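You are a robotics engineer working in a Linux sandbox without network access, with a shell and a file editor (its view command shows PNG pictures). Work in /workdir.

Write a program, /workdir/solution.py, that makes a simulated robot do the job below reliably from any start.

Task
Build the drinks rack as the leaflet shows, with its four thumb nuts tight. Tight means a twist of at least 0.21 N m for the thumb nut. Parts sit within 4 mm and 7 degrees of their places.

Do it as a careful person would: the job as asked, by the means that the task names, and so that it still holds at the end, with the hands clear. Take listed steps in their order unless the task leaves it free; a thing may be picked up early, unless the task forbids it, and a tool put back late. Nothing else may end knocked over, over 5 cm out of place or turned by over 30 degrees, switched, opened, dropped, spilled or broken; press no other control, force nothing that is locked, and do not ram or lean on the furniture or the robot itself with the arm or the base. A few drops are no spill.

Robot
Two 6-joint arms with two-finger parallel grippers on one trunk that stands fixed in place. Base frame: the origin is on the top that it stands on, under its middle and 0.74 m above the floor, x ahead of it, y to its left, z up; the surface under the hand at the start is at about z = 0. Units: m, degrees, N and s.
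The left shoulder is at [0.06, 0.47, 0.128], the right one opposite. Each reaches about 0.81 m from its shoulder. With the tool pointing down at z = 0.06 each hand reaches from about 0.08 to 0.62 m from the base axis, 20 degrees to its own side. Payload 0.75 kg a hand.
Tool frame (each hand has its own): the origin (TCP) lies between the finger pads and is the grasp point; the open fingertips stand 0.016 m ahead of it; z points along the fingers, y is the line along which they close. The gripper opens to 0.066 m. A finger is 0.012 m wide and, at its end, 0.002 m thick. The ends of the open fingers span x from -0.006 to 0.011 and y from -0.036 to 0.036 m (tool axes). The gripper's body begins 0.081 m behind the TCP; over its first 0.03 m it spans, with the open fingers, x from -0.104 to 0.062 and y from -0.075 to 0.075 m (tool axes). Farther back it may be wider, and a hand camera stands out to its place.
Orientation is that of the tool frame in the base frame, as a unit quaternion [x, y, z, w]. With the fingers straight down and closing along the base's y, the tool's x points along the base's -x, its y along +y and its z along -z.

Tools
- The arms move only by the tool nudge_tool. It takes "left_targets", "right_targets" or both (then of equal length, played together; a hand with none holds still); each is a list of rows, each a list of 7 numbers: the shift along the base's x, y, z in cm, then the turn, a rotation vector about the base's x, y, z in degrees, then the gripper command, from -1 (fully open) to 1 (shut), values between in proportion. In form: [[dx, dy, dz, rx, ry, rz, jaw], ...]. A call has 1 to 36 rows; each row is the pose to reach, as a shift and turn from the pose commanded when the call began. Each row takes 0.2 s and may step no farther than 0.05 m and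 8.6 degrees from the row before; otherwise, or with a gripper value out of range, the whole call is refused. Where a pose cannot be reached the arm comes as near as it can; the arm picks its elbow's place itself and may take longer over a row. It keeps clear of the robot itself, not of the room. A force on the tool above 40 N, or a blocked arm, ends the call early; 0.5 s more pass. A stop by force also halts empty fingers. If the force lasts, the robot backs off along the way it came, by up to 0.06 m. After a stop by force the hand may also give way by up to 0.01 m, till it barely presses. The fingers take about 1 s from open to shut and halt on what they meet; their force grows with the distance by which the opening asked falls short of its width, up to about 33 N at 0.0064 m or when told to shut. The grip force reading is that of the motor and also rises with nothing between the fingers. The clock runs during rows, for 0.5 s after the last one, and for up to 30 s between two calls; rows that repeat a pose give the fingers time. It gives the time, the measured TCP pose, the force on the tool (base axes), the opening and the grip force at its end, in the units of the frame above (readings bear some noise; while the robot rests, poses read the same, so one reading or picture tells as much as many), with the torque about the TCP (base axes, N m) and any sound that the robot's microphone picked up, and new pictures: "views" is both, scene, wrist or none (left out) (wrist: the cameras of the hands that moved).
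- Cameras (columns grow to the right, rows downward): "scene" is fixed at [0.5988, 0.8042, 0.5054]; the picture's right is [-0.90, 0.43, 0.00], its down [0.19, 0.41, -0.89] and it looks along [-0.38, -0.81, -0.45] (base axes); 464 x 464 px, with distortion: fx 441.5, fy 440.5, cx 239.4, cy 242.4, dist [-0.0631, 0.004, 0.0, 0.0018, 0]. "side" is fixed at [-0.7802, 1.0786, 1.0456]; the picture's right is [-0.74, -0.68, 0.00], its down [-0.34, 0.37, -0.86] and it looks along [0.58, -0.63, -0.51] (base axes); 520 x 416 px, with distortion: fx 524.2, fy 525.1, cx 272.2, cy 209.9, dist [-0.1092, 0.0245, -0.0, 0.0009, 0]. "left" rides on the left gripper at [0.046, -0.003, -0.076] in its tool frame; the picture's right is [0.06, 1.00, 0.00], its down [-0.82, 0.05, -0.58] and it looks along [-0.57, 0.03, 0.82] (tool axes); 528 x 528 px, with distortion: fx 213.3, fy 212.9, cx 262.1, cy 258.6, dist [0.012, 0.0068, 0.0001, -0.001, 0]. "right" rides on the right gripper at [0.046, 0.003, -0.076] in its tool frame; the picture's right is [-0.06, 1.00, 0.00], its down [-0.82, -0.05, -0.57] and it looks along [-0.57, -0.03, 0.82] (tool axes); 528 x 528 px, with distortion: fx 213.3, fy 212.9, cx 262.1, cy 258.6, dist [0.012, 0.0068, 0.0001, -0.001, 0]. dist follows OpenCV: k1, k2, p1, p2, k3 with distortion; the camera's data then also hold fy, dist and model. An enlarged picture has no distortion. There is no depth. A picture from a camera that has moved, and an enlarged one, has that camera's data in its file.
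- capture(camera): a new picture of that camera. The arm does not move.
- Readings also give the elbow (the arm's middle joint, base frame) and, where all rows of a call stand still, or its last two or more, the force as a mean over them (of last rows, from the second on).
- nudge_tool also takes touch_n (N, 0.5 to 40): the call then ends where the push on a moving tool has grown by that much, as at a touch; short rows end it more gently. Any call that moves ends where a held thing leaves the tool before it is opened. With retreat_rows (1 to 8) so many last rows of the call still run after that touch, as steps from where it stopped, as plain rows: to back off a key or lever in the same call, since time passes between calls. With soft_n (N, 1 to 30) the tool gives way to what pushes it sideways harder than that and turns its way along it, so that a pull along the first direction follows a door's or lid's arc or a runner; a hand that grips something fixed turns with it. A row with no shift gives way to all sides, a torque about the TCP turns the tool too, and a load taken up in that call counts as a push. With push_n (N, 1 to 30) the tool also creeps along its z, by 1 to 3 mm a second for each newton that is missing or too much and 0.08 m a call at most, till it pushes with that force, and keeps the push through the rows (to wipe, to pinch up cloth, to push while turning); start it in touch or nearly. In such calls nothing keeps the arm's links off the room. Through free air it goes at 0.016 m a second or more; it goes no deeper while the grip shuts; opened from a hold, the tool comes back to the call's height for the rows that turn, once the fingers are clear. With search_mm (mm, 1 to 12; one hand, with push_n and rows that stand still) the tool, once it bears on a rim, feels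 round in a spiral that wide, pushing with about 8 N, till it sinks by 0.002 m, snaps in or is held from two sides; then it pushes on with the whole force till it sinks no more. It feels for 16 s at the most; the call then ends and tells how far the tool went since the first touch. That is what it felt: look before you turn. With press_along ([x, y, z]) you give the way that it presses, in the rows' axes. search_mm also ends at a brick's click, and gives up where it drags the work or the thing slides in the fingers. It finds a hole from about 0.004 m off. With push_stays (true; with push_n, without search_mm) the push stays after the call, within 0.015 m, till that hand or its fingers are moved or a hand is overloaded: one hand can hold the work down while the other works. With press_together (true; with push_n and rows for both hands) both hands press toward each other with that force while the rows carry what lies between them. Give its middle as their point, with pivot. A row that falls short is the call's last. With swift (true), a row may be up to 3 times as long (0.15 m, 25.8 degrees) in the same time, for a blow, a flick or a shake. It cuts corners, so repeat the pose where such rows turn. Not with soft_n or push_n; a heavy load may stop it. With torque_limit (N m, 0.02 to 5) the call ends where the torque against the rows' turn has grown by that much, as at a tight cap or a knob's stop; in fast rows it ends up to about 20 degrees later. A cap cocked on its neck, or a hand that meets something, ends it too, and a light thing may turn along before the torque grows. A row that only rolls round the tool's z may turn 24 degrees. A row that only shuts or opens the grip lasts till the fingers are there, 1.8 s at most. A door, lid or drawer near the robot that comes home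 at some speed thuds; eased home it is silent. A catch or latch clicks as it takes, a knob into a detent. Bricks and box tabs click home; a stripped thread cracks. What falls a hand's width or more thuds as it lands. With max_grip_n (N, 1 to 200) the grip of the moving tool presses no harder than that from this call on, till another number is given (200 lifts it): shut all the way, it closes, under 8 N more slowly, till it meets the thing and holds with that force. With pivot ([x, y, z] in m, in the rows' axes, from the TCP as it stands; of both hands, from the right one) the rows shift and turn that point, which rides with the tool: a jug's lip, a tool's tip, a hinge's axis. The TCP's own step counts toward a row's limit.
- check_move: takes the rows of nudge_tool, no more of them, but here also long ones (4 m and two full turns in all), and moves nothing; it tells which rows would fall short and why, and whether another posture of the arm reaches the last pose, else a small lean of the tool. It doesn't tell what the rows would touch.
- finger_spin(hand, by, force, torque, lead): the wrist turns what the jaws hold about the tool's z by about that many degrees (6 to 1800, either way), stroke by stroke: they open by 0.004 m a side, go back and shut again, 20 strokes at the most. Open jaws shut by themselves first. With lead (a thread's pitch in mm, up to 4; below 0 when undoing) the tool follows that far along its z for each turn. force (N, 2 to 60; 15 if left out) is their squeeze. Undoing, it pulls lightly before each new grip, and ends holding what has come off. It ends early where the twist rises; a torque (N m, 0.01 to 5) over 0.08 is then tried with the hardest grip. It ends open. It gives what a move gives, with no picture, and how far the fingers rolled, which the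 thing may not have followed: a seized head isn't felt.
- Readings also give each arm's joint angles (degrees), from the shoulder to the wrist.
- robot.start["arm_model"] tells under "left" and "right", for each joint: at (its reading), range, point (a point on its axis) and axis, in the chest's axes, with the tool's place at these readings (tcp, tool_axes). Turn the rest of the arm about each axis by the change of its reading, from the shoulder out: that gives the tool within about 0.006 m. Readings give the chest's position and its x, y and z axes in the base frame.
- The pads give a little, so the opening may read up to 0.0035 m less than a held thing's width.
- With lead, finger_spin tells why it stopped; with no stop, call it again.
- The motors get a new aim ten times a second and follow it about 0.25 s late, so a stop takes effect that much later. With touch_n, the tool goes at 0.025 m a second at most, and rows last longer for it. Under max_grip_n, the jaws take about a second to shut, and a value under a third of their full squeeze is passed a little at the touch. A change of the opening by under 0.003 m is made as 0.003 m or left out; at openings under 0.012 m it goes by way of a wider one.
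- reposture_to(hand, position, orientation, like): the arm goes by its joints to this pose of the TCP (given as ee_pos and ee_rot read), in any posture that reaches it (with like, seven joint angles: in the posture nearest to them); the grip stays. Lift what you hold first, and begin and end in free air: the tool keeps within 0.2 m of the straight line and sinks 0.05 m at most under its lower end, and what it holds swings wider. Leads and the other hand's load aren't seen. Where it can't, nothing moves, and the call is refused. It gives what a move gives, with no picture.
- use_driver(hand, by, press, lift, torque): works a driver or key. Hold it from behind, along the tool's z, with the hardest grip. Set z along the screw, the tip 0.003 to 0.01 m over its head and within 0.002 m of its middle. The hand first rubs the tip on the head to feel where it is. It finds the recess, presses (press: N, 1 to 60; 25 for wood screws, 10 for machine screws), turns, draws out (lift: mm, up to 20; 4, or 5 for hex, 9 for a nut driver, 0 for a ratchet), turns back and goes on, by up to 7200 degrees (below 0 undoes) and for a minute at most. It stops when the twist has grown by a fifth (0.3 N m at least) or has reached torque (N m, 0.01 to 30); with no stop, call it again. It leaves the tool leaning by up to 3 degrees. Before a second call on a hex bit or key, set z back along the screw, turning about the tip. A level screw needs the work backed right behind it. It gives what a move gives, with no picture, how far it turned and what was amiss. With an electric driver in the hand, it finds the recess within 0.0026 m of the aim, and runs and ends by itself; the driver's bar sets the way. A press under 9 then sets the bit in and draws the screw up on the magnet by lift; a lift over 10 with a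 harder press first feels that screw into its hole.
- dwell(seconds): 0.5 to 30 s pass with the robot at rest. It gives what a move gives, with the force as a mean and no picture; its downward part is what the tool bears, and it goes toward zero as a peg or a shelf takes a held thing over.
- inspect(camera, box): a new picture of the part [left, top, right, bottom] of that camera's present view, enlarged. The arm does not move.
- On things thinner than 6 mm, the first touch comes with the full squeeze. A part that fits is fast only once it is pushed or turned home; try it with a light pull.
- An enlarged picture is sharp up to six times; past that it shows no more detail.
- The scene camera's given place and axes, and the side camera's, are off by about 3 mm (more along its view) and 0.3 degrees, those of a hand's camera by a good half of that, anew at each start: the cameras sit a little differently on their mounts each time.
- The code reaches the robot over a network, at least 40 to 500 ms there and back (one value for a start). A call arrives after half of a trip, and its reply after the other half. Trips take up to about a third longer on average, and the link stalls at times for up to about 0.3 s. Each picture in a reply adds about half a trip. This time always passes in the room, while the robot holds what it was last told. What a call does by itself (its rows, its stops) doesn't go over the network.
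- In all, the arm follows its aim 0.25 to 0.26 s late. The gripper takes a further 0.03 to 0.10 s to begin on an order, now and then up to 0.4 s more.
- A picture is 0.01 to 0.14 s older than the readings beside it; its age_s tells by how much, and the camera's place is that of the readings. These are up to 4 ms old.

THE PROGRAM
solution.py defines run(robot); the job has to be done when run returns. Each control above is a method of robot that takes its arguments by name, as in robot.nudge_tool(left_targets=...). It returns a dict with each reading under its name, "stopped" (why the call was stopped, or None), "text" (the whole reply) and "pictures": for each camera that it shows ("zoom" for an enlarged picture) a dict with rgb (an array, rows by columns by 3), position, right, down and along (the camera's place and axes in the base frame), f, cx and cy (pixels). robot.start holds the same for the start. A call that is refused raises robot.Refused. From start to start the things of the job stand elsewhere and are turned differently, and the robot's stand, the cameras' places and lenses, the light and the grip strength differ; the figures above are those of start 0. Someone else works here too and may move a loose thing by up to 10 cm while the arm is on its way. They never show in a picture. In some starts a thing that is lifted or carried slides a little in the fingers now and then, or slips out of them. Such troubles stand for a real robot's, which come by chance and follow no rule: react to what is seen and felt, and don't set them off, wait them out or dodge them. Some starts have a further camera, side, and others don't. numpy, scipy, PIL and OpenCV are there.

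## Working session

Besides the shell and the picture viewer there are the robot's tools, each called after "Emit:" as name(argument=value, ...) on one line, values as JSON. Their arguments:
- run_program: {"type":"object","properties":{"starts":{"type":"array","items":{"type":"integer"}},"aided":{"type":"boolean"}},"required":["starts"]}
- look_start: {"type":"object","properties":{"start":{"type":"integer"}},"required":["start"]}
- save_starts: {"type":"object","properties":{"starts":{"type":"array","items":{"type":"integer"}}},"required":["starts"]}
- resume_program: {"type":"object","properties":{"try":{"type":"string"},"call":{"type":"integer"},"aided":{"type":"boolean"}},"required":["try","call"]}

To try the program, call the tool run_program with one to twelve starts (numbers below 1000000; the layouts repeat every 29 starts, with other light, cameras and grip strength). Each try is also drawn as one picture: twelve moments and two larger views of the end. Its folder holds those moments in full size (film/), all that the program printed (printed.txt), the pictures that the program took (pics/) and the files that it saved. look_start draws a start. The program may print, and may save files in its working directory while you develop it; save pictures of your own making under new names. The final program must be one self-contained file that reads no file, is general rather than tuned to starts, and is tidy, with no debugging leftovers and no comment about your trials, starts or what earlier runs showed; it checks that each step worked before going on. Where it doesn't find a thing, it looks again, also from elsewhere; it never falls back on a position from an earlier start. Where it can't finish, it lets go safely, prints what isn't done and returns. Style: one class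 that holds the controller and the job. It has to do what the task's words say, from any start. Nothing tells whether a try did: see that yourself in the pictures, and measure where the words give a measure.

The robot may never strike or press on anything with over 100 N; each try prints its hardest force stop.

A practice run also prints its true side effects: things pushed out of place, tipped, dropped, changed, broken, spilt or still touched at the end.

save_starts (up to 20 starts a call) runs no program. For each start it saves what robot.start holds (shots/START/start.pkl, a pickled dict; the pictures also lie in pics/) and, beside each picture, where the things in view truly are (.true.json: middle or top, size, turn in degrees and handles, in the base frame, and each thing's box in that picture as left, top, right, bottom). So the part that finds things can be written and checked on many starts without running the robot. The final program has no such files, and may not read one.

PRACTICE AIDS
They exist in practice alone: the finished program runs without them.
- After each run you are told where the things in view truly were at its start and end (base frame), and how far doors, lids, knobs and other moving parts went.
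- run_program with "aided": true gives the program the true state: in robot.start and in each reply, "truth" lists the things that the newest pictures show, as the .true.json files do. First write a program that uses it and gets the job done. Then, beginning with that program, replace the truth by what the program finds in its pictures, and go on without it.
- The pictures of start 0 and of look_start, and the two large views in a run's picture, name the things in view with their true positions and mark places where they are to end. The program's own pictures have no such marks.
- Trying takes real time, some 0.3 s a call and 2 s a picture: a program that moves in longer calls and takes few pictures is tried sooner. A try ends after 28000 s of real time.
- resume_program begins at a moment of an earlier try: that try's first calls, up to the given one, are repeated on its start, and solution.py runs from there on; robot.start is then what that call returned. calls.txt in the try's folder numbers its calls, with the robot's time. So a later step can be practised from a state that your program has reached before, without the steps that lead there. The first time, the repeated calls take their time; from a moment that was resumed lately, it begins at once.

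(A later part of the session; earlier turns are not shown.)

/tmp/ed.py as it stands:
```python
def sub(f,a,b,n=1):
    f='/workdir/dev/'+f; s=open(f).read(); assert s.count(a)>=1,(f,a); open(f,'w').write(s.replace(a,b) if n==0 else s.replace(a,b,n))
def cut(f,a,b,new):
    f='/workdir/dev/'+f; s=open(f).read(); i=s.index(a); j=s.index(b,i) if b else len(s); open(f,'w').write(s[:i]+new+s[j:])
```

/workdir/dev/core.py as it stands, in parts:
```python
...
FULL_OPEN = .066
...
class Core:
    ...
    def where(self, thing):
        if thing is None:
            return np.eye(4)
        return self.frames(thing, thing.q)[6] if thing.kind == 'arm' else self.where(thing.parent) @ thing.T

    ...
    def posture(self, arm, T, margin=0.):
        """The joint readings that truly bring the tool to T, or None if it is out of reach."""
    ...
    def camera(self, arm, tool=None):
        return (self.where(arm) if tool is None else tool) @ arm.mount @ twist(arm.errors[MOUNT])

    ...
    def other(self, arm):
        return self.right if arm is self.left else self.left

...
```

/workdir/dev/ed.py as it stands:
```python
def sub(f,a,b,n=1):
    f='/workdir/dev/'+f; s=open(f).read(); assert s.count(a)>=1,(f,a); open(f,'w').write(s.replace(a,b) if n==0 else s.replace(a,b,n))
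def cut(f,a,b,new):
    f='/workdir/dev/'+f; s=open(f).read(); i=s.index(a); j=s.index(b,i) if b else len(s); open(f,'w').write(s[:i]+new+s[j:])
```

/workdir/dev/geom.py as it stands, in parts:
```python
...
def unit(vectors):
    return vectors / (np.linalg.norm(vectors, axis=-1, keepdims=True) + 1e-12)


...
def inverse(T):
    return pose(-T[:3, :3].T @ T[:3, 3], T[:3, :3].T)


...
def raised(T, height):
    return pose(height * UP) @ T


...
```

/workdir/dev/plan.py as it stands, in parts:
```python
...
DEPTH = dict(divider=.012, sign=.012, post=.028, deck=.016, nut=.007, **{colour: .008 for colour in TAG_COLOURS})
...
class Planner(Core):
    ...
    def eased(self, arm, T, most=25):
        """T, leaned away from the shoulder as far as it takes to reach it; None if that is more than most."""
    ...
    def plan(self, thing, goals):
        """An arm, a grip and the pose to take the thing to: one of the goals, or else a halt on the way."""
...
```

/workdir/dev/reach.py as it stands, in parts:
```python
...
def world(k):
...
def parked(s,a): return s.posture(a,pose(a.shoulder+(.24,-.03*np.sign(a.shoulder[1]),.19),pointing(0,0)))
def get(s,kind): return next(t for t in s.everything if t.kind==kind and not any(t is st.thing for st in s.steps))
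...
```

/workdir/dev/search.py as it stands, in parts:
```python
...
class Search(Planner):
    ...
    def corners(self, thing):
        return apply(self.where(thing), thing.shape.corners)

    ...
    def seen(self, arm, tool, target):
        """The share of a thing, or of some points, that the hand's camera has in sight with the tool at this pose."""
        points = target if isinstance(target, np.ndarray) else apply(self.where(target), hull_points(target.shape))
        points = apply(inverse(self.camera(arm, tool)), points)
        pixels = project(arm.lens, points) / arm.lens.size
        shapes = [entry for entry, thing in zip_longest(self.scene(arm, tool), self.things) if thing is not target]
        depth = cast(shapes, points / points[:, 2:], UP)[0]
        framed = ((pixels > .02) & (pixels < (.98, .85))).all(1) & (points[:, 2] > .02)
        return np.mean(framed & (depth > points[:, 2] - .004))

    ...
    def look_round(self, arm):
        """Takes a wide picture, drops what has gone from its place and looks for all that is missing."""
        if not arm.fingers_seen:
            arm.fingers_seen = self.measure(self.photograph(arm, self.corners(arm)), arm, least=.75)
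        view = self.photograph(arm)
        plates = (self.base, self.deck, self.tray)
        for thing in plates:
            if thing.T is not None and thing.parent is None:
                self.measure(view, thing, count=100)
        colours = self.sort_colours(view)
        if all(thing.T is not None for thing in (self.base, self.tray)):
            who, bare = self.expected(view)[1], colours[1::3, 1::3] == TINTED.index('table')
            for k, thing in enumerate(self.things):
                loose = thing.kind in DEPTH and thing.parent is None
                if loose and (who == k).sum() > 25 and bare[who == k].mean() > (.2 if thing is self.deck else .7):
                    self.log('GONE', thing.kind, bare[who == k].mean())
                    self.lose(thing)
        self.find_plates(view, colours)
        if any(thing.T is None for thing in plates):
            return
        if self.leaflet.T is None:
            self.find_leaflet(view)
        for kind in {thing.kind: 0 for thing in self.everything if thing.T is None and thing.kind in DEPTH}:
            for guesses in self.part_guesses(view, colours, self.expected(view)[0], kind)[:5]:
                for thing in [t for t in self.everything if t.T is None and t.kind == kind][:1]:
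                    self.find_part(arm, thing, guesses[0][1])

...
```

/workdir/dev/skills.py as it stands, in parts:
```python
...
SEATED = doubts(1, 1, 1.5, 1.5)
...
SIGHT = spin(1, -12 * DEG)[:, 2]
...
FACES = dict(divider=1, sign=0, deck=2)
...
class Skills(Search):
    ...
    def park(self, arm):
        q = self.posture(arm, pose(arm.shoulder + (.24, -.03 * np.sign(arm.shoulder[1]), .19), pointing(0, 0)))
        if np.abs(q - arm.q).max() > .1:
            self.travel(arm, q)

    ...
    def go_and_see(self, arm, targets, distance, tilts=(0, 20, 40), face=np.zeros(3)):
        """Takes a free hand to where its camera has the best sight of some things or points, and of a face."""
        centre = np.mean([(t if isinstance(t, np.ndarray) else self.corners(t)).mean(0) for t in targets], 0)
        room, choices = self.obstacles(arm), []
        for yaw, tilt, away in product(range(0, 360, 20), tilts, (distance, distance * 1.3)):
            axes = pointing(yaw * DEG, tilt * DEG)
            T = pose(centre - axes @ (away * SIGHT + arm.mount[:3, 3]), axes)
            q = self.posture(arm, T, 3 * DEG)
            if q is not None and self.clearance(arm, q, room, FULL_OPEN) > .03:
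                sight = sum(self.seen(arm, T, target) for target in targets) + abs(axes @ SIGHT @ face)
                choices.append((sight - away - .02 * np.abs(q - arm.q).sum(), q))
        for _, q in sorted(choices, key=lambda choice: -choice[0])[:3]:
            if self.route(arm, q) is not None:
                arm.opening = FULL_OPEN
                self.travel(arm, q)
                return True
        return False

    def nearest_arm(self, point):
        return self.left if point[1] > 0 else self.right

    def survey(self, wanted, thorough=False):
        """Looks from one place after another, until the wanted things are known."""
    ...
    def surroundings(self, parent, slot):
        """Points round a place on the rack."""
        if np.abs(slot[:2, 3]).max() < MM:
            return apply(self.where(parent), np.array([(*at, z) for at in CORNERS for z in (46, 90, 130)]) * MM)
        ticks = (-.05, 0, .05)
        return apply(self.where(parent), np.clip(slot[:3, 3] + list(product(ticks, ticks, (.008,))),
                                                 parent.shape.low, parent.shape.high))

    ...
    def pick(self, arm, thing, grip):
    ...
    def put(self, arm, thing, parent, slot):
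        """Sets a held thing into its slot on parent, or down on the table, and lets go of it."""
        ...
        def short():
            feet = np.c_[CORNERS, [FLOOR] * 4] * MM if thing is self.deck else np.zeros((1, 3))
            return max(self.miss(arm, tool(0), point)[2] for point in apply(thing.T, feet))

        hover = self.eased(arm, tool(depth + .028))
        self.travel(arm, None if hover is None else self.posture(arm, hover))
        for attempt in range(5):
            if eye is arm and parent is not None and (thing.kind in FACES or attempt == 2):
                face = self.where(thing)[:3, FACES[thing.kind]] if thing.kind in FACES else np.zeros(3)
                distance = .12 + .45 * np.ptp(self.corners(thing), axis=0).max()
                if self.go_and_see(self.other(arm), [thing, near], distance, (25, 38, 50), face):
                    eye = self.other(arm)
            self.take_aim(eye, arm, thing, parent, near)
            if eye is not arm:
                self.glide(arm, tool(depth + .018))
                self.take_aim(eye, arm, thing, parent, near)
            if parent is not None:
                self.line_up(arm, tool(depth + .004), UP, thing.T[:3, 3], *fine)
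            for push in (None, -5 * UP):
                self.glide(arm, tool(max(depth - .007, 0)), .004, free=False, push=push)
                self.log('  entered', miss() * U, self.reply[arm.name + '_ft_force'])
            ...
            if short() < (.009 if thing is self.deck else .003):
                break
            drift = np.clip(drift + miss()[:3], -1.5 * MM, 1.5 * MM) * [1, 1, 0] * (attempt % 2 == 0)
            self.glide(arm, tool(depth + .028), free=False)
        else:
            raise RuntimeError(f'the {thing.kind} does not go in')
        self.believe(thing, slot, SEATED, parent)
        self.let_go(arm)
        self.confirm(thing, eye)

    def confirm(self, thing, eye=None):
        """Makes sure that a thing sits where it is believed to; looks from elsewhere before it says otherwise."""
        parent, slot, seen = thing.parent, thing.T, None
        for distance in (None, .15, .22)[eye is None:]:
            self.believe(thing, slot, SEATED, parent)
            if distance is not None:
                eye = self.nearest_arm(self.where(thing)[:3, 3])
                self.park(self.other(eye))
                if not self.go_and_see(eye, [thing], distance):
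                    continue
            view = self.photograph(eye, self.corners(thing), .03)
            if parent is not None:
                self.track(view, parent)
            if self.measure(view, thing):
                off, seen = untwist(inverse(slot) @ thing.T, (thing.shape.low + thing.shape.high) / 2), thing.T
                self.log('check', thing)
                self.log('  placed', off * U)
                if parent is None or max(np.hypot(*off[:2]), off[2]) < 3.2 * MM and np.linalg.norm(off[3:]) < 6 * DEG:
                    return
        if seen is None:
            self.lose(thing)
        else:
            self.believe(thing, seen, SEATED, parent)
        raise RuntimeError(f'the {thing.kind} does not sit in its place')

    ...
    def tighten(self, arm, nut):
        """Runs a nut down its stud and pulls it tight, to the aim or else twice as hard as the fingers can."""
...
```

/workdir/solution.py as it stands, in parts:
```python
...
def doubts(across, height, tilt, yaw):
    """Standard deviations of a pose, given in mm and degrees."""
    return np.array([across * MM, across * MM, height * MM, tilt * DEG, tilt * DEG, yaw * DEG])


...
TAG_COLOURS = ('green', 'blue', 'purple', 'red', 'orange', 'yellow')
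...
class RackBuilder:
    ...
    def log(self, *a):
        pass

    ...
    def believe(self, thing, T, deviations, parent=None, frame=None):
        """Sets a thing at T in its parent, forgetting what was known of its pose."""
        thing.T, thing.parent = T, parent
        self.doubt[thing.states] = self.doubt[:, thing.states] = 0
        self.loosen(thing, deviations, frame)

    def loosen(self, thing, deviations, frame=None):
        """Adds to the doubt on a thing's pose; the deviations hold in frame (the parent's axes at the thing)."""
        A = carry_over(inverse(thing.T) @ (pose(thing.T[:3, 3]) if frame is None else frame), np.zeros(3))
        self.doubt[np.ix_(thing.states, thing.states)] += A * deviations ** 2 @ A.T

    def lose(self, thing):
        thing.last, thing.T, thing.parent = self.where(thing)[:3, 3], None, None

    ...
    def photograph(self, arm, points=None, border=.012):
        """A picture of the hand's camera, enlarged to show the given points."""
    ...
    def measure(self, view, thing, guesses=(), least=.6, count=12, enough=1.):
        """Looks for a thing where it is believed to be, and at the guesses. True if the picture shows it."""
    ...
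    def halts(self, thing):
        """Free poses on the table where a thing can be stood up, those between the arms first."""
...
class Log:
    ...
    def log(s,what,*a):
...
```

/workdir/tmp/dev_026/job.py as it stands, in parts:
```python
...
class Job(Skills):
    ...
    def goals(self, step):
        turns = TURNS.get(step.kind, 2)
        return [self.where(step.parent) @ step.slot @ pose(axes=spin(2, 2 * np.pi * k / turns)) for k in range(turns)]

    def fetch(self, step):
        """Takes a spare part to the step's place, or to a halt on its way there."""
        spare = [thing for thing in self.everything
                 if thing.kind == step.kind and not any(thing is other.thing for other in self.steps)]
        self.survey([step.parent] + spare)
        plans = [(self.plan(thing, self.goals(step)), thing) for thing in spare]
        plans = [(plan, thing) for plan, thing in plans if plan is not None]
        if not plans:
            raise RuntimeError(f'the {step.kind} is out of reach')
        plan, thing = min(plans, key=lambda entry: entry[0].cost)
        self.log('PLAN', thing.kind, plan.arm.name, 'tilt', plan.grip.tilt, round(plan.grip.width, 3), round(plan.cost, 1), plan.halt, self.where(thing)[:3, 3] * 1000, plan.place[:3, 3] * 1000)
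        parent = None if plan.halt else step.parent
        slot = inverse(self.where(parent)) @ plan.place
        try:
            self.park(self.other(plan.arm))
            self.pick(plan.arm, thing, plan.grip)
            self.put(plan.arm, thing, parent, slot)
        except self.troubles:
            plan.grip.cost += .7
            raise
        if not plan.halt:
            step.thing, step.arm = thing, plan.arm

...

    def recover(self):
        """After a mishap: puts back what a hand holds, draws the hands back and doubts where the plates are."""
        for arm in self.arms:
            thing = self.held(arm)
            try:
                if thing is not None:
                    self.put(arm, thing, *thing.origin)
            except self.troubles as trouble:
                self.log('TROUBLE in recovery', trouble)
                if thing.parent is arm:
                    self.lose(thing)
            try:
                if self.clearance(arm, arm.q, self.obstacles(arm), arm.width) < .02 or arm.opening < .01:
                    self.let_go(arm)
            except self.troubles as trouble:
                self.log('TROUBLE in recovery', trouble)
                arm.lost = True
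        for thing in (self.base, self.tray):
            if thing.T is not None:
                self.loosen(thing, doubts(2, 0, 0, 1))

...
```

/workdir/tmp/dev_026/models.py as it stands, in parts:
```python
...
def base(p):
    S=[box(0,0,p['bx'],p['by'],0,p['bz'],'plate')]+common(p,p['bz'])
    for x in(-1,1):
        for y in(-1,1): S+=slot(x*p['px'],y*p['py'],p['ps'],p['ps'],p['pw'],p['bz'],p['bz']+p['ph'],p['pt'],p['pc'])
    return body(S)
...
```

View /workdir/tmp/t.png

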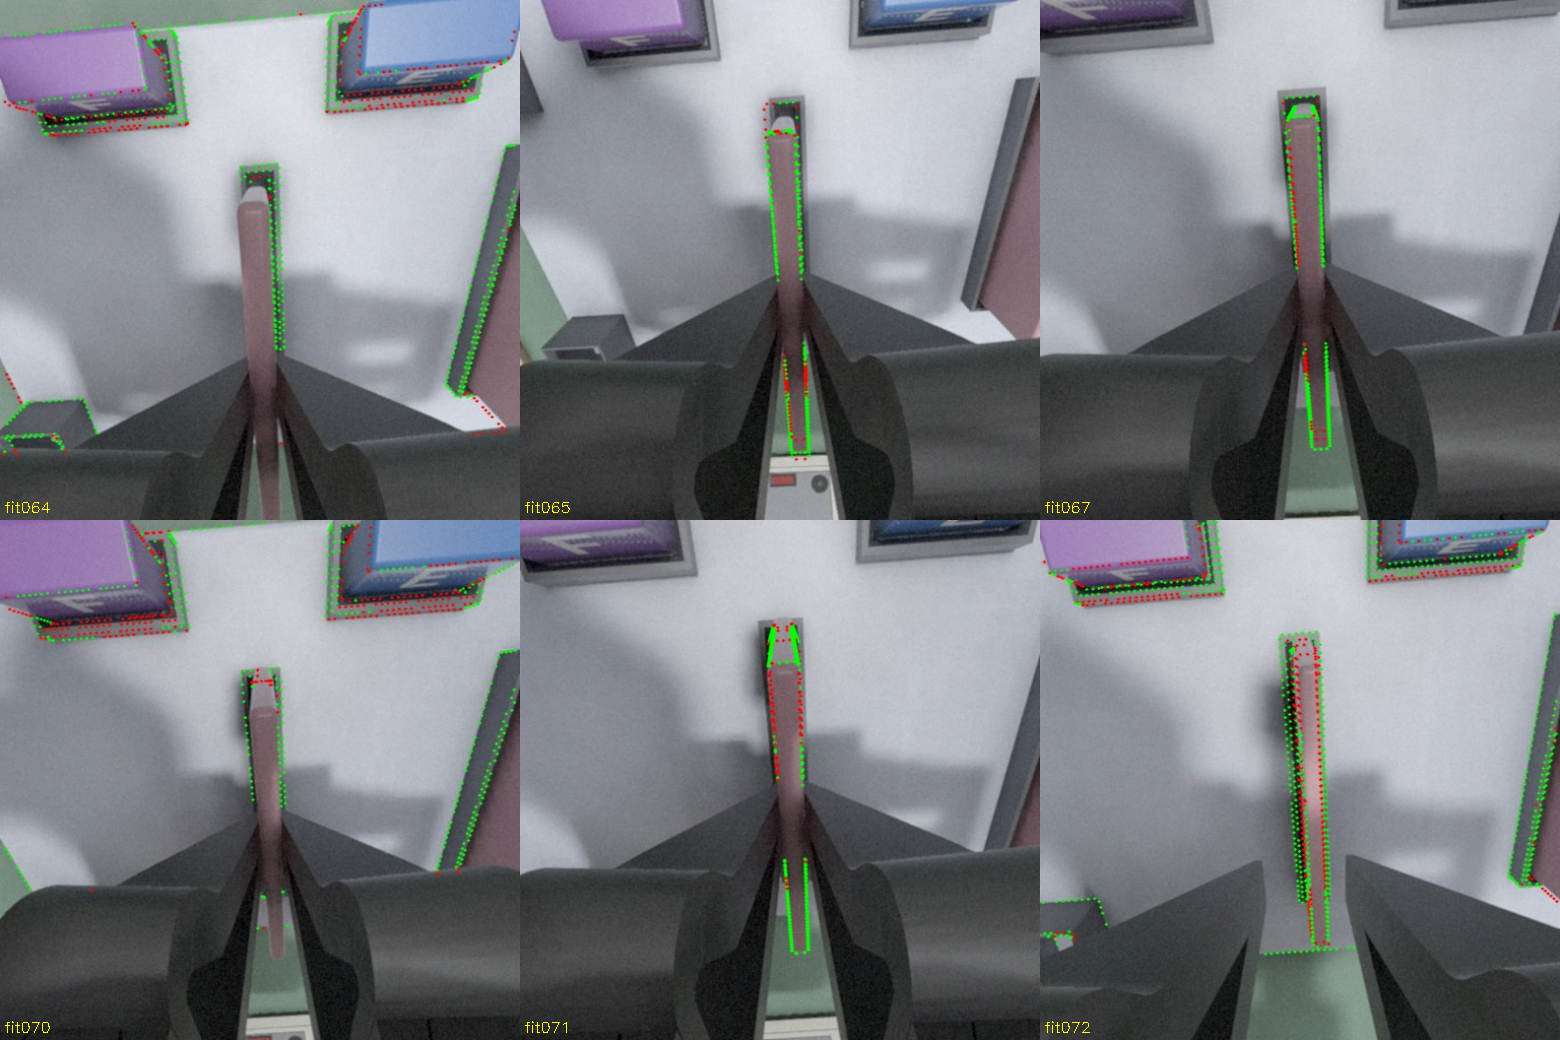

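```bash
cd /workdir/dev; cat > eyes.py <<'E'
from reach import *
for k in map(int,sys.argv[1:]):
    s=world(k); o=[]
    s.travel=lambda arm,q:setattr(arm,'q',q)
    for st in s.steps:
        th=get(s,st.kind)
        if st.kind in FACES:
            t0=time.time()
            spare=[t for t in s.everything if t.kind==st.kind and not any(t is x.thing for x in s.steps)]
            p,th=min(((s.plan(t,s.goals(st)),t) for t in spare),key=lambda e:e[0].cost if e[0] else 99)
            a=p.arm; e=s.other(a); a.q=s.posture(a,s.eased(a,raised(p.place@p.grip.T,DEPTH[st.kind]+.028))); th.parent,th.T=a,inverse(p.grip.T); a.width=p.grip.width
            near=s.surroundings(st.parent,st.slot); t1=time.time()
            ok=s.watch(e,th,near) if hasattr(s,'watch') else s.go_and_see(e,[th,near],.12+.45*np.ptp(s.corners(th),axis=0).max(),(25,38,50),s.where(th)[:3,FACES[th.kind]])
            T=s.where(e); d=unit(s.corners(th).mean(0)-s.camera(e)[:3,3])
            o.append(f"{st.kind[:3]} {a.name[0]}{p.grip.tilt}{'h'*p.halt} "+(f"{s.seen(e,T,th):.2f}/{s.seen(e,T,near):.2f}/{abs(d@s.where(th)[:3,FACES[th.kind]]):.1f}/{np.linalg.norm(s.corners(th).mean(0)-s.camera(e)[:3,3]):.2f}" if ok else 'NONE')+f' {time.time()-t1:.1f}s')
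            for a in s.arms: a.q=parked(s,a); a.width=FULL_OPEN
        th.T,th.parent,st.thing=st.slot,st.parent,th
    print(k,s.base.T[:2,3].round(3),' | '.join(o),flush=True)
E
python3 eyes.py 0 1 2 3 4 5 10 11
```

```text
0 [ 0.36 -0.07] div r0 NONE 0.0s | div r0 NONE 0.0s | dec l30 0.91/0.00/0.5/0.23 0.1s | sig r20 0.79/0.89/0.7/0.23 0.1s | div r20 0.81/0.78/0.8/0.19 0.0s | div r0 NONE 0.0s
1 [ 0.36 -0.01] div r10 NONE 0.0s | div r0 NONE 0.0s | dec l10 0.86/0.00/0.7/0.30 0.2s | sig r30 0.79/0.89/0.8/0.23 0.1s | div r40 0.78/0.78/0.8/0.19 0.0s | div r10 NONE 0.0s
2 [ 0.36 -0.01] div r10 NONE 0.0s | div r0 NONE 0.0s | dec l-10 0.91/0.00/0.7/0.30 0.2s | sig r30 0.81/0.89/0.8/0.23 0.1s | div r40 0.78/0.78/0.8/0.19 0.0s | div r10 NONE 0.0s
3 [ 0.31 -0.07] div r0 NONE 0.0s | div r0 NONE 0.0s | dec l30 0.84/0.00/0.7/0.30 0.2s | sig r10 0.81/1.00/0.5/0.23 0.0s | div r10 NONE 0.0s | div r0 NONE 0.0s
4 [ 0.36 -0.01] div r10 0.88/0.89/0.8/0.19 0.1s | div r0 NONE 0.0s | dec l10 0.86/0.00/0.7/0.30 0.2s | sig r30 0.79/0.89/0.8/0.23 0.1s | div r40 0.78/0.78/0.8/0.19 0.0s | div r10 NONE 0.0s
5 [ 0.36 -0.01] div r10 NONE 0.0s | div r0 NONE 0.0s | dec l10 0.86/0.00/0.7/0.30 0.2s | sig r30 0.81/0.89/0.8/0.23 0.1s | div r40 0.78/0.78/0.8/0.19 0.0s | div r10 NONE 0.0s
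10 [ 0.36 -0.01] div r10 0.88/0.89/0.8/0.19 0.1s | div r0 NONE 0.0s | dec l-10 0.91/0.00/0.7/0.30 0.2s | sig r30 0.79/0.89/0.8/0.23 0.1s | div r40 0.78/0.78/0.8/0.19 0.0s | div r10 NONE 0.0s
11 [ 0.31 -0.07] div r0 NONE 0.0s | div r0 NONE 0.0s | dec l30 0.84/0.00/0.7/0.30 0.2s | sig r10 0.81/1.00/0.5/0.23 0.1s | div r10 0.88/0.78/0.8/0.19 0.0s | div r0 NONE 0.0s
```

```bash
cd /workdir/dev; cat > /tmp/e.py <<'E'
from ed import *
sub('search.py',"(depth > points[:, 2] - .004))","(depth > points[:, 2] - .015))")
sub('skills.py',"product(range(0, 360, 20), tilts, (distance, distance * 1.3))","product(range(0, 360, 20), tilts, distance * np.array([1, 1.3, 1.65]))")
sub('skills.py',"""    def nearest_arm(self, point):""",'''    def watch(self, arm, thing, *more):
        """Takes a free hand to where it sees a thing from the side; a flat one, from before its face."""
        face = self.where(thing)[:3, FACES[thing.kind]] if thing.kind in FACES else np.zeros(3)
        distance = .12 + .45 * np.ptp(self.corners(thing), axis=0).max()
        return self.go_and_see(arm, [thing, *more], distance, (12, 25, 38, 50), face)

    def nearest_arm(self, point):''')
cut('skills.py',"                face = self.where(thing)[:3, FACES[thing.kind]] if thing.kind in FACES else np.zeros(3)\n                distance = .12 + .45 * np.ptp(self.corners(thing), axis=0).max()\n                if self.go","                    eye = self.other(arm)\n            self.take_aim","                if self.watch(self.other(arm), thing, near):\n")
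E
python3 /tmp/e.py; python3 eyes.py 0 1 3 4 6 7 8 9 11
```

```text
0 [ 0.36 -0.07] div r0 0.88/1.00/0.9/0.25 0.1s | div r0 0.88/0.78/0.9/0.25 0.1s | dec l30 0.89/0.83/0.3/0.31 0.2s | sig r20 0.88/1.00/0.9/0.24 0.1s | div r20 0.88/1.00/0.9/0.25 0.1s | div r0 0.88/0.78/0.9/0.25 0.1s
1 [ 0.36 -0.01] div r10 0.88/1.00/0.9/0.25 0.1s | div r0 0.88/0.78/0.9/0.25 0.1s | dec l10 0.77/1.00/0.3/0.24 0.4s | sig r30 0.88/1.00/0.9/0.30 0.1s | div r40 0.88/1.00/0.9/0.25 0.1s | div r10 0.88/0.78/0.9/0.25 0.1s
3 [ 0.31 -0.07] div r0 0.88/1.00/0.9/0.25 0.1s | div r0 0.88/0.78/0.9/0.25 0.1s | dec l30 0.89/0.83/0.3/0.31 0.2s | sig r10 0.85/1.00/0.9/0.24 0.1s | div r10 0.88/1.00/0.9/0.25 0.1s | div r0 0.88/0.78/0.9/0.25 0.1s
4 [ 0.36 -0.01] div r10 0.88/1.00/0.9/0.25 0.1s | div r0 0.88/0.78/0.9/0.25 0.1s | dec l10 0.77/1.00/0.3/0.24 0.4s | sig r30 0.85/1.00/0.9/0.24 0.1s | div r40 0.88/1.00/0.9/0.25 0.1s | div r10 0.88/0.78/0.9/0.25 0.1s
6 [ 0.31 -0.07] div r0 0.88/1.00/0.9/0.25 0.1s | div r0 0.88/0.78/0.9/0.25 0.1s | dec l-20 0.90/0.83/0.3/0.31 0.3s | sig r10 0.88/1.00/0.9/0.24 0.1s | div r10 0.88/1.00/0.9/0.25 0.1s | div r0 0.88/0.78/0.9/0.25 0.1s
7 [ 0.36 -0.01] div r10 0.88/1.00/0.9/0.25 0.1s | div r0 0.88/0.78/0.9/0.25 0.1s | dec l-10 0.91/0.83/0.3/0.31 0.3s | sig r30 0.88/1.00/0.9/0.30 0.1s | div r40 0.88/1.00/0.9/0.25 0.1s | div r10 0.88/0.78/0.9/0.25 0.1s
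8 [ 0.36 -0.01] div r10 0.88/1.00/0.9/0.25 0.1s | div r0 0.88/0.78/0.9/0.25 0.1s | dec l-10 0.90/0.83/0.3/0.31 0.3s | sig r30 0.85/1.00/0.9/0.24 0.1s | div r40 0.88/1.00/0.9/0.25 0.1s | div r10 0.88/0.78/0.9/0.25 0.1s
9 [ 0.36 -0.01] div r10 0.88/1.00/0.9/0.25 0.1s | div r0 0.88/0.78/0.9/0.25 0.1s | dec l10 0.77/1.00/0.3/0.24 0.4s | sig r30 0.88/1.00/0.9/0.30 0.1s | div r40 0.88/1.00/0.9/0.25 0.1s | div r10 0.88/0.78/0.9/0.25 0.1s
11 [ 0.31 -0.07] div r0 0.88/1.00/0.9/0.25 0.1s | div r0 0.88/0.78/0.9/0.25 0.1s | dec l30 0.89/0.83/0.3/0.31 0.2s | sig r10 0.90/1.00/0.9/0.24 0.1s | div r10 0.88/1.00/0.9/0.25 0.1s | div r0 0.88/0.78/0.9/0.25 0.1s
```

```bash
cd /workdir/dev; cat > /tmp/e.py <<'E'
from ed import *
sub('skills.py',"sight = sum(self.seen(arm, T, target) for target in targets) + abs(axes @ SIGHT @ face)","sight = np.mean([self.seen(arm, T, target) for target in targets]) + .8 * abs(axes @ SIGHT @ face)")
sub('skills.py',"choices.append((sight - away - .02 *","choices.append((1.3 * sight - away - .02 *")
cut('skills.py',"        for distance in (None, .15, .22)","            view = self.photograph(eye, self.corners(thing), .03)","""        nearest = self.nearest_arm(self.where(thing)[:3, 3])
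        for attempt, eye in list(enumerate((eye, nearest, self.other(nearest))))[eye is None:]:
            self.believe(thing, slot, SEATED, parent)
            if attempt:
                self.park(self.other(eye))
                if not self.watch(eye, thing):
                    continue
""")
sub('skills.py',"        self.confirm(thing, eye)","        self.confirm(thing, None if eye is arm and thing.kind in FACES else eye)")
sub('search.py',"""                    self.log('GONE', thing.kind, bare[who == k].mean())
                    self.lose(thing)""","""                    self.loosen(thing, doubts(2, .2, .3, 3))
                    if not self.measure(self.photograph(arm, self.corners(thing), .03), thing, least=.55):
                        self.log('GONE', thing.kind, bare[who == k].mean())
                        self.lose(thing)""")
sub('search.py',"for k, thing in enumerate(self.things):\n                loose","for k, thing in list(enumerate(self.things)):\n                loose")
cut('job.py',"    def fetch(self, step):","    def recover",'''    def spare(self, kinds):
        return [thing for thing in self.everything
                if thing.kind in kinds and not any(thing is step.thing for step in self.steps)]

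    def carry(self, thing, plan, parent):
        """Takes a thing to the planned place on parent, or on the table."""
        self.log('PLAN', thing.kind, plan.arm.name, 'tilt', plan.grip.tilt, round(plan.grip.width, 3), round(plan.cost, 1), parent is None, self.where(thing)[:3, 3] * 1000, plan.place[:3, 3] * 1000)
        slot = inverse(self.where(parent)) @ plan.place
        try:
            self.park(self.other(plan.arm))
            self.pick(plan.arm, thing, plan.grip)
            self.put(plan.arm, thing, parent, slot)
        except self.troubles:
            plan.grip.cost += .7
            raise

    def bring_forward(self):
        """Takes the small parts that the rack is going to hide to the table's front."""
        for thing in self.spare(TAG_COLOURS + ('nut',)):
            self.survey([thing])
            x, y, _ = (inverse(self.base.T) @ self.where(thing))[:3, 3]
            if x > .05 and abs(y) < .2:
                plan = self.plan(thing, list(islice(self.halts(thing), 72)))
                if plan is not None:
                    self.carry(thing, plan, None)

    def fetch(self, step):
        """Takes a spare part to the step's place, or to a halt on its way there."""
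        spare = self.spare([step.kind])
        self.survey([step.parent] + spare)
        plans = [(self.plan(thing, self.goals(step)), thing) for thing in spare]
        plans = [(plan, thing) for plan, thing in plans if plan is not None]
        if not plans:
            raise RuntimeError(f'the {step.kind} is out of reach')
        plan, thing = min(plans, key=lambda entry: entry[0].cost)
        self.carry(thing, plan, None if plan.halt else step.parent)
        if not plan.halt:
            step.thing, step.arm = thing, plan.arm

    def carry_out(self, step):
        if step.kind == 'post':
            self.bring_forward()
        if step.thing is None:
            self.fetch(step)
        if step.thing is not None:
            if step.kind == 'nut':
                self.tighten(step.arm, step.thing)
            step.done = True

''')
E
python3 /tmp/e.py; python3 eyes.py 0 1 3 6; python3 build.py debug; cd ..; python3 -m pyflakes solution.py 2>/dev/null | head
```

```text
0 [ 0.36 -0.07] div r0 0.88/1.00/0.9/0.25 0.1s | div r0 0.88/0.78/0.9/0.25 0.1s | dec l30 0.82/0.67/0.5/0.30 0.2s | sig r20 0.88/1.00/0.9/0.24 0.1s | div r20 0.88/1.00/0.9/0.25 0.1s | div r0 0.88/0.78/0.9/0.25 0.1s
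1 [ 0.36 -0.01] div r10 0.88/1.00/0.9/0.25 0.1s | div r0 0.88/0.78/0.9/0.25 0.1s | dec l10 0.77/1.00/0.3/0.24 0.4s | sig r30 0.79/1.00/0.9/0.24 0.1s | div r40 0.88/1.00/0.9/0.25 0.1s | div r10 0.88/0.78/0.9/0.25 0.1s
3 [ 0.31 -0.07] div r0 0.88/1.00/0.9/0.25 0.1s | div r0 0.88/0.78/0.9/0.25 0.1s | dec l30 0.82/0.67/0.5/0.30 0.4s | sig r10 0.85/1.00/0.9/0.24 0.1s | div r10 0.88/1.00/0.9/0.25 0.1s | div r0 0.88/0.78/0.9/0.25 0.1s
6 [ 0.31 -0.07] div r0 0.88/1.00/0.9/0.25 0.1s | div r0 0.88/0.78/0.9/0.25 0.1s | dec l-20 0.90/0.83/0.3/0.31 0.2s | sig r10 0.88/1.00/0.9/0.24 0.1s | div r10 0.88/1.00/0.9/0.25 0.1s | div r0 0.88/0.78/0.9/0.25 0.1s
```

Emit:
run_program(starts=[0,2,5,6,9,11,16,22], aided=true)

```text
start 0: the program ran to its end; ended at 2567 s after 1728 calls; force stops 0; side effects: none; picture: runs/030_start0/film.png
truly, at the start (base frame, m): upper deck middle [0.365, 0.23, 0.015], turned 0.0 degrees; rack post middle [0.495, -0.303, 0.091], turned -90.0 degrees; bay divider middle [0.295, -0.312, 0.033], turned -90.0 degrees; rack post middle [0.495, -0.361, 0.091], turned -90.0 degrees; bay divider middle [0.295, -0.364, 0.033], turned -90.0 degrees; rack post middle [0.495, -0.419, 0.091], turned -90.0 degrees; bay divider middle [0.295, -0.416, 0.033], turned -90.0 degrees; rack post middle [0.495, -0.477, 0.091], turned -90.0 degrees; bay divider middle [0.295, -0.468, 0.033], turned -90.0 degrees; red bay tag middle [0.126, -0.125, 0.015], turned 159.0 degrees; orange bay tag middle [0.482, -0.112, 0.015], turned -145.0 degrees; yellow bay tag middle [0.227, -0.018, 0.015], turned 105.0 degrees; green bay tag middle [0.064, 0.087, 0.015], turned 23.0 degrees; blue bay tag middle [0.51, -0.172, 0.015], turned -69.0 degrees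; purple bay tag middle [0.119, -0.259, 0.015], turned 146.0 degrees; drinks sign middle [0.405, -0.39, 0.038], turned -90.0 degrees
truly, at the end (base frame, m): upper deck middle [0.361, -0.064, 0.169], turned -90.0 degrees; rack post middle [0.415, 0.08, 0.101], turned 89.0 degrees; bay divider middle [0.295, -0.312, 0.033], turned -90.0 degrees; rack post middle [0.305, -0.209, 0.101], turned 0.0 degrees; bay divider middle [0.295, -0.364, 0.033], turned -90.0 degrees; rack post middle [0.305, 0.081, 0.101], turned 0.0 degrees; bay divider middle [0.361, -0.108, 0.043], turned -90.0 degrees; rack post middle [0.417, -0.21, 0.101], turned -90.0 degrees; bay divider middle [0.362, -0.022, 0.043], turned -90.0 degrees; red bay tag middle [0.126, -0.125, 0.015], turned 159.0 degrees; orange bay tag middle [0.115, -0.002, 0.015], turned -89.0 degrees; yellow bay tag middle [0.227, -0.018, 0.015], turned 105.0 degrees; green bay tag middle [0.297, 0.021, 0.033], turned 90.0 degrees; blue bay tag middle [0.296, -0.065, 0.033], turned -90.0 degrees; purple bay tag middle [0.297, -0.151, 0.033], turned 90.0 degrees; drinks sign middle [0.405, -0.39, 0.038], turned -90.0 degrees
Trying again: the deck slipped out of the fingers.
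Trying again: the nut does not go in.
Trying again: the nut does not go in.
Trying again: the nut slipped out of the fingers.
Trying again: not found: nut.
Trying again: not found: nut.
Trying again: not found: nut.
Trying again: not found: nut.
Trying again: not found: nut.
Trying again: not found: nut.
Not done: nut on the deck, nut on the deck, sign on the deck, divider on the deck, divider on the deck, red on the deck, orange on the deck, yellow on the deck.

start 2: the program ran to its end; ended at 2683 s after 1779 calls; force stops 0; side effects: none; picture: runs/030_start2/film.png
truly, at the start (base frame, m): upper deck middle [0.372, 0.294, 0.015], turned -2.0 degrees; rack post middle [0.495, -0.253, 0.091], turned -90.0 degrees; bay divider middle [0.295, -0.262, 0.033], turned -90.0 degrees; rack post middle [0.495, -0.311, 0.091], turned -90.0 degrees; bay divider middle [0.295, -0.314, 0.033], turned -90.0 degrees; rack post middle [0.495, -0.369, 0.091], turned -90.0 degrees; bay divider middle [0.295, -0.366, 0.033], turned -90.0 degrees; rack post middle [0.495, -0.427, 0.091], turned -90.0 degrees; bay divider middle [0.295, -0.418, 0.033], turned -90.0 degrees; red bay tag middle [0.181, -0.188, 0.015], turned 141.0 degrees; orange bay tag middle [0.121, -0.029, 0.015], turned 97.0 degrees; yellow bay tag middle [0.482, 0.014, 0.015], turned -10.0 degrees; green bay tag middle [0.088, 0.069, 0.015], turned -104.0 degrees; blue bay tag middle [0.324, -0.467, 0.015], turned -15.0 degrees; purple bay tag middle [0.477, -0.047, 0.015], turned -103.0 degrees; drinks sign middle [0.405, -0.34, 0.038], turned -90.0 degrees
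truly, at the end (base frame, m): upper deck middle [0.36, -0.015, 0.169], turned -90.0 degrees; rack post middle [0.415, 0.129, 0.101], turned 0.0 degrees; bay divider middle [0.361, 0.029, 0.197], turned 90.0 degrees; rack post middle [0.301, -0.161, 0.101], turned -2.0 degrees; bay divider middle [0.361, -0.058, 0.197], turned -90.0 degrees; rack post middle [0.304, 0.13, 0.101], turned 0.0 degrees; bay divider middle [0.36, -0.058, 0.043], turned -90.0 degrees; rack post middle [0.414, -0.161, 0.101], turned -91.0 degrees; bay divider middle [0.36, 0.027, 0.043], turned -90.0 degrees; red bay tag middle [0.297, 0.071, 0.187], turned 90.0 degrees; orange bay tag middle [0.296, -0.014, 0.187], turned 89.0 degrees; yellow bay tag middle [0.296, -0.1, 0.187], turned -90.0 degrees; green bay tag middle [0.296, 0.071, 0.033], turned -90.0 degrees; blue bay tag middle [0.295, -0.016, 0.033], turned 90.0 degrees; purple bay tag middle [0.295, -0.102, 0.033], turned -90.0 degrees; drinks sign middle [0.424, -0.015, 0.202], turned -90.0 degrees
Trying again: the nut does not go in.
Trying again: a nut does not get tight.
The rack is built.

start 5: the program ran to its end; ended at 2265 s after 1665 calls; force stops 0; side effects: none; picture: runs/030_start5/film.png
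truly, at the start (base frame, m): upper deck middle [0.343, 0.265, 0.015], turned -3.0 degrees; rack post middle [0.495, -0.253, 0.091], turned -90.0 degrees; bay divider middle [0.295, -0.262, 0.033], turned -90.0 degrees; rack post middle [0.495, -0.311, 0.091], turned -90.0 degrees; bay divider middle [0.295, -0.314, 0.033], turned -90.0 degrees; rack post middle [0.495, -0.369, 0.091], turned -90.0 degrees; bay divider middle [0.295, -0.366, 0.033], turned -90.0 degrees; rack post middle [0.495, -0.427, 0.091], turned -90.0 degrees; bay divider middle [0.295, -0.418, 0.033], turned -90.0 degrees; red bay tag middle [0.13, -0.367, 0.015], turned 141.0 degrees; orange bay tag middle [0.129, -0.119, 0.015], turned -174.0 degrees; yellow bay tag middle [0.182, -0.012, 0.015], turned -79.0 degrees; green bay tag middle [0.495, 0.018, 0.015], turned 72.0 degrees; blue bay tag middle [0.203, -0.066, 0.015], turned -97.0 degrees; purple bay tag middle [0.471, -0.049, 0.015], turned -130.0 degrees; drinks sign middle [0.405, -0.34, 0.038], turned -90.0 degrees
truly, at the end (base frame, m): upper deck middle [0.36, -0.015, 0.169], turned -90.0 degrees; rack post middle [0.415, 0.13, 0.101], turned 0.0 degrees; bay divider middle [0.363, 0.028, 0.197], turned 90.0 degrees; rack post middle [0.302, -0.161, 0.101], turned -1.0 degrees; bay divider middle [0.362, -0.058, 0.197], turned -90.0 degrees; rack post middle [0.304, 0.13, 0.101], turned 0.0 degrees; bay divider middle [0.361, -0.059, 0.043], turned -90.0 degrees; rack post middle [0.414, -0.16, 0.101], turned -91.0 degrees; bay divider middle [0.361, 0.027, 0.043], turned -90.0 degrees; red bay tag middle [0.297, 0.071, 0.187], turned 90.0 degrees; orange bay tag middle [0.297, -0.015, 0.187], turned -90.0 degrees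; yellow bay tag middle [0.297, -0.101, 0.187], turned -90.0 degrees; green bay tag middle [0.296, 0.07, 0.033], turned 90.0 degrees; blue bay tag middle [0.296, -0.016, 0.033], turned -90.0 degrees; purple bay tag middle [0.296, -0.102, 0.033], turned -90.0 degrees; drinks sign middle [0.424, -0.015, 0.202], turned -90.0 degrees
Trying again: the fingers missed the red.
The rack is built.

start 6: the program ran to its end; ended at 2601 s after 1538 calls; force stops 0; side effects: none; picture: runs/030_start6/film.png
truly, at the start (base frame, m): upper deck middle [0.394, 0.258, 0.015], turned 5.0 degrees; rack post middle [0.445, -0.303, 0.091], turned -90.0 degrees; bay divider middle [0.245, -0.312, 0.033], turned -90.0 degrees; rack post middle [0.445, -0.361, 0.091], turned -90.0 degrees; bay divider middle [0.245, -0.364, 0.033], turned -90.0 degrees; rack post middle [0.445, -0.419, 0.091], turned -90.0 degrees; bay divider middle [0.245, -0.416, 0.033], turned -90.0 degrees; rack post middle [0.445, -0.477, 0.091], turned -90.0 degrees; bay divider middle [0.245, -0.468, 0.033], turned -90.0 degrees; red bay tag middle [0.174, 0.041, 0.015], turned -33.0 degrees; orange bay tag middle [0.023, -0.262, 0.015], turned -31.0 degrees; yellow bay tag middle [0.055, 0.353, 0.015], turned -31.0 degrees; green bay tag middle [0.124, -0.106, 0.015], turned 133.0 degrees; blue bay tag middle [0.182, -0.232, 0.015], turned -138.0 degrees; purple bay tag middle [0.201, -0.08, 0.015], turned 58.0 degrees; drinks sign middle [0.355, -0.39, 0.038], turned -90.0 degrees
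truly, at the end (base frame, m): upper deck middle [0.31, -0.064, 0.169], turned -90.0 degrees; rack post middle [0.365, 0.08, 0.101], turned 0.0 degrees; bay divider middle [0.313, -0.108, 0.197], turned -90.0 degrees; rack post middle [0.253, -0.21, 0.101], turned -2.0 degrees; bay divider middle [0.312, -0.021, 0.197], turned -90.0 degrees; rack post middle [0.365, -0.21, 0.101], turned -91.0 degrees; bay divider middle [0.311, -0.108, 0.043], turned -90.0 degrees; rack post middle [0.254, 0.081, 0.101], turned 0.0 degrees; bay divider middle [0.311, -0.022, 0.043], turned -90.0 degrees; red bay tag middle [0.247, 0.022, 0.187], turned 90.0 degrees; orange bay tag middle [0.248, -0.065, 0.187], turned -90.0 degrees; yellow bay tag middle [0.055, 0.353, 0.015], turned -31.0 degrees; green bay tag middle [0.247, 0.021, 0.033], turned 90.0 degrees; blue bay tag middle [0.246, -0.065, 0.033], turned -90.0 degrees; purple bay tag middle [0.246, -0.151, 0.033], turned 90.0 degrees; drinks sign middle [0.375, -0.065, 0.202], turned -90.0 degrees
Trying again: the arm was stopped on its way.
Trying again: the fingers missed the yellow.
Trying again: the arm was stopped on its way.
Trying again: the arm was stopped on its way.
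Trying again: it found no way there; nothing moved.
Trying again: it found no way there; nothing moved.
Trying again: it found no way there; nothing moved.
Trying again: it found no way there; nothing moved.
The left hand stays where it is: it found no way there; nothing moved.
Not done: yellow on the deck.

start 9: the program ran to its end; ended at 2167 s after 1670 calls; force stops 0; side effects: none; picture: runs/030_start9/film.png
truly, at the start (base frame, m): upper deck middle [0.365, 0.28, 0.015], turned 0.0 degrees; rack post middle [0.495, -0.253, 0.091], turned -90.0 degrees; bay divider middle [0.295, -0.262, 0.033], turned -90.0 degrees; rack post middle [0.495, -0.311, 0.091], turned -90.0 degrees; bay divider middle [0.295, -0.314, 0.033], turned -90.0 degrees; rack post middle [0.495, -0.369, 0.091], turned -90.0 degrees; bay divider middle [0.295, -0.366, 0.033], turned -90.0 degrees; rack post middle [0.495, -0.427, 0.091], turned -90.0 degrees; bay divider middle [0.295, -0.418, 0.033], turned -90.0 degrees; red bay tag middle [0.143, -0.034, 0.015], turned -9.0 degrees; orange bay tag middle [0.482, 0.064, 0.015], turned -86.0 degrees; yellow bay tag middle [0.244, 0.066, 0.015], turned -88.0 degrees; green bay tag middle [0.371, 0.5, 0.015], turned -166.0 degrees; blue bay tag middle [0.505, -0.076, 0.015], turned 164.0 degrees; purple bay tag middle [0.113, -0.293, 0.015], turned 117.0 degrees; drinks sign middle [0.405, -0.34, 0.038], turned -90.0 degrees
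truly, at the end (base frame, m): upper deck middle [0.361, -0.014, 0.169], turned -90.0 degrees; rack post middle [0.304, 0.13, 0.101], turned 0.0 degrees; bay divider middle [0.362, 0.026, 0.197], turned 90.0 degrees; rack post middle [0.415, 0.13, 0.101], turned 90.0 degrees; bay divider middle [0.363, -0.058, 0.197], turned -90.0 degrees; rack post middle [0.303, -0.161, 0.101], turned -2.0 degrees; bay divider middle [0.361, -0.059, 0.043], turned -90.0 degrees; rack post middle [0.415, -0.16, 0.101], turned -92.0 degrees; bay divider middle [0.361, 0.028, 0.043], turned -90.0 degrees; red bay tag middle [0.297, 0.071, 0.187], turned -90.0 degrees; orange bay tag middle [0.297, -0.015, 0.187], turned 90.0 degrees; yellow bay tag middle [0.298, -0.1, 0.187], turned -90.0 degrees; green bay tag middle [0.297, 0.071, 0.033], turned 90.0 degrees; blue bay tag middle [0.296, -0.015, 0.033], turned -90.0 degrees; purple bay tag middle [0.296, -0.102, 0.033], turned 90.0 degrees; drinks sign middle [0.424, -0.015, 0.202], turned -90.0 degrees
Trying again: the blue does not go in.
The rack is built.

start 11: the program ran to its end; ended at 2189 s after 1671 calls; force stops 0; side effects: none; picture: runs/030_start11/film.png
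truly, at the start (base frame, m): upper deck middle [0.314, 0.234, 0.015], turned 1.0 degrees; rack post middle [0.445, -0.303, 0.091], turned -90.0 degrees; bay divider middle [0.245, -0.312, 0.033], turned -90.0 degrees; rack post middle [0.445, -0.361, 0.091], turned -90.0 degrees; bay divider middle [0.245, -0.364, 0.033], turned -90.0 degrees; rack post middle [0.445, -0.419, 0.091], turned -90.0 degrees; bay divider middle [0.245, -0.416, 0.033], turned -90.0 degrees; rack post middle [0.445, -0.477, 0.091], turned -90.0 degrees; bay divider middle [0.245, -0.468, 0.033], turned -90.0 degrees; red bay tag middle [0.184, -0.026, 0.015], turned 22.0 degrees; orange bay tag middle [0.444, 0.123, 0.015], turned 0.0 degrees; yellow bay tag middle [0.19, 0.078, 0.015], turned 81.0 degrees; green bay tag middle [0.182, -0.169, 0.015], turned 104.0 degrees; blue bay tag middle [0.007, -0.09, 0.015], turned 58.0 degrees; purple bay tag middle [0.102, -0.269, 0.015], turned -107.0 degrees; drinks sign middle [0.355, -0.39, 0.038], turned -90.0 degrees
truly, at the end (base frame, m): upper deck middle [0.31, -0.065, 0.169], turned -90.0 degrees; rack post middle [0.253, -0.21, 0.101], turned -2.0 degrees; bay divider middle [0.312, -0.106, 0.197], turned -90.0 degrees; rack post middle [0.365, -0.211, 0.101], turned -91.0 degrees; bay divider middle [0.312, -0.022, 0.197], turned -90.0 degrees; rack post middle [0.254, 0.081, 0.101], turned 0.0 degrees; bay divider middle [0.311, -0.108, 0.043], turned -90.0 degrees; rack post middle [0.365, 0.08, 0.101], turned 0.0 degrees; bay divider middle [0.311, -0.022, 0.043], turned -90.0 degrees; red bay tag middle [0.248, 0.021, 0.187], turned -90.0 degrees; orange bay tag middle [0.248, -0.065, 0.187], turned -90.0 degrees; yellow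 bay tag middle [0.248, -0.151, 0.187], turned -90.0 degrees; green bay tag middle [0.247, 0.021, 0.033], turned 90.0 degrees; blue bay tag middle [0.247, -0.065, 0.033], turned 91.0 degrees; purple bay tag middle [0.246, -0.151, 0.033], turned -90.0 degrees; drinks sign middle [0.374, -0.065, 0.202], turned -90.0 degrees
Trying again: the fingers missed the nut.
Trying again: the fingers missed the nut.
Trying again: the fingers missed the nut.
The rack is built.

start 16: the program ran to its end; ended at 816 s after 653 calls; force stops 0; side effects: none; picture: runs/030_start16/film.png
truly, at the start (base frame, m): upper deck middle [0.369, 0.243, 0.015], turned 2.0 degrees; rack post middle [0.495, -0.303, 0.091], turned -90.0 degrees; bay divider middle [0.295, -0.312, 0.033], turned -90.0 degrees; rack post middle [0.495, -0.361, 0.091], turned -90.0 degrees; bay divider middle [0.295, -0.364, 0.033], turned -90.0 degrees; rack post middle [0.495, -0.419, 0.091], turned -90.0 degrees; bay divider middle [0.295, -0.416, 0.033], turned -90.0 degrees; rack post middle [0.495, -0.477, 0.091], turned -90.0 degrees; bay divider middle [0.295, -0.468, 0.033], turned -90.0 degrees; red bay tag middle [0.476, 0.065, 0.015], turned -175.0 degrees; orange bay tag middle [0.132, 0.155, 0.015], turned 176.0 degrees; yellow bay tag middle [0.476, -0.09, 0.015], turned -25.0 degrees; green bay tag middle [0.254, 0.401, 0.015], turned 76.0 degrees; blue bay tag middle [0.142, -0.091, 0.015], turned -96.0 degrees; purple bay tag middle [0.17, -0.348, 0.015], turned 49.0 degrees; drinks sign middle [0.405, -0.39, 0.038], turned -90.0 degrees
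truly, at the end (base frame, m): upper deck middle [0.36, -0.065, 0.169], turned -90.0 degrees; rack post middle [0.304, -0.21, 0.101], turned 0.0 degrees; bay divider middle [0.295, -0.312, 0.033], turned -90.0 degrees; rack post middle [0.416, -0.21, 0.101], turned -90.0 degrees; bay divider middle [0.295, -0.364, 0.033], turned -90.0 degrees; rack post middle [0.416, 0.08, 0.101], turned -90.0 degrees; bay divider middle [0.362, -0.108, 0.043], turned -90.0 degrees; rack post middle [0.304, 0.08, 0.101], turned 0.0 degrees; bay divider middle [0.362, -0.022, 0.043], turned -90.0 degrees; red bay tag middle [0.113, -0.001, 0.015], turned 90.0 degrees; orange bay tag middle [0.132, 0.155, 0.015], turned 176.0 degrees; yellow bay tag middle [0.173, -0.001, 0.015], turned 90.0 degrees; green bay tag middle [0.297, 0.022, 0.033], turned 90.0 degrees; blue bay tag middle [0.297, -0.065, 0.033], turned -90.0 degrees; purple bay tag middle [0.298, -0.151, 0.033], turned 90.0 degrees; drinks sign middle [0.405, -0.39, 0.038], turned -90.0 degrees
Trying again: a nut does not show on its stud.
Trying again: a nut does not show on its stud.
Trying again: a nut does not show on its stud.
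Trying again: a nut does not show on its stud.
Trying again: a nut does not show on its stud.
Trying again: a nut does not show on its stud.
Trying again: a nut does not show on its stud.
Trying again: a nut does not show on its stud.
Not done: nut on the deck, nut on the deck, nut on the deck, nut on the deck, sign on the deck, divider on the deck, divider on the deck, red on the deck, orange on the deck, yellow on the deck.

start 22: the program ran to its end; ended at 2186 s after 1661 calls; force stops 0; side effects: none; picture: runs/030_start22/film.png
truly, at the start (base frame, m): upper deck middle [0.363, 0.297, 0.015], turned 3.0 degrees; rack post middle [0.445, -0.253, 0.091], turned -90.0 degrees; bay divider middle [0.245, -0.262, 0.033], turned -90.0 degrees; rack post middle [0.445, -0.311, 0.091], turned -90.0 degrees; bay divider middle [0.245, -0.314, 0.033], turned -90.0 degrees; rack post middle [0.445, -0.369, 0.091], turned -90.0 degrees; bay divider middle [0.245, -0.366, 0.033], turned -90.0 degrees; rack post middle [0.445, -0.427, 0.091], turned -90.0 degrees; bay divider middle [0.245, -0.418, 0.033], turned -90.0 degrees; red bay tag middle [0.431, 0.094, 0.015], turned 108.0 degrees; orange bay tag middle [0.085, 0.004, 0.015], turned 178.0 degrees; yellow bay tag middle [0.086, 0.16, 0.015], turned 126.0 degrees; green bay tag middle [0.115, -0.128, 0.015], turned -132.0 degrees; blue bay tag middle [0.016, -0.323, 0.015], turned -60.0 degrees; purple bay tag middle [0.18, 0.041, 0.015], turned 110.0 degrees; drinks sign middle [0.355, -0.34, 0.038], turned -90.0 degrees
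truly, at the end (base frame, m): upper deck middle [0.309, -0.015, 0.169], turned -90.0 degrees; rack post middle [0.366, 0.129, 0.101], turned -1.0 degrees; bay divider middle [0.311, 0.028, 0.197], turned -90.0 degrees; rack post middle [0.254, 0.13, 0.101], turned -1.0 degrees; bay divider middle [0.311, -0.058, 0.197], turned -90.0 degrees; rack post middle [0.251, -0.161, 0.101], turned -2.0 degrees; bay divider middle [0.31, -0.059, 0.043], turned -90.0 degrees; rack post middle [0.363, -0.161, 0.101], turned -92.0 degrees; bay divider middle [0.311, 0.027, 0.043], turned -91.0 degrees; red bay tag middle [0.247, 0.072, 0.187], turned 89.0 degrees; orange bay tag middle [0.246, -0.014, 0.187], turned -90.0 degrees; yellow bay tag middle [0.245, -0.101, 0.187], turned 90.0 degrees; green bay tag middle [0.246, 0.07, 0.033], turned -90.0 degrees; blue bay tag middle [0.245, -0.015, 0.037], turned -90.0 degrees; purple bay tag middle [0.245, -0.101, 0.033], turned 90.0 degrees; drinks sign middle [0.373, -0.016, 0.202], turned -90.0 degrees
Trying again: the nut is not where it was.
The rack is built.
```

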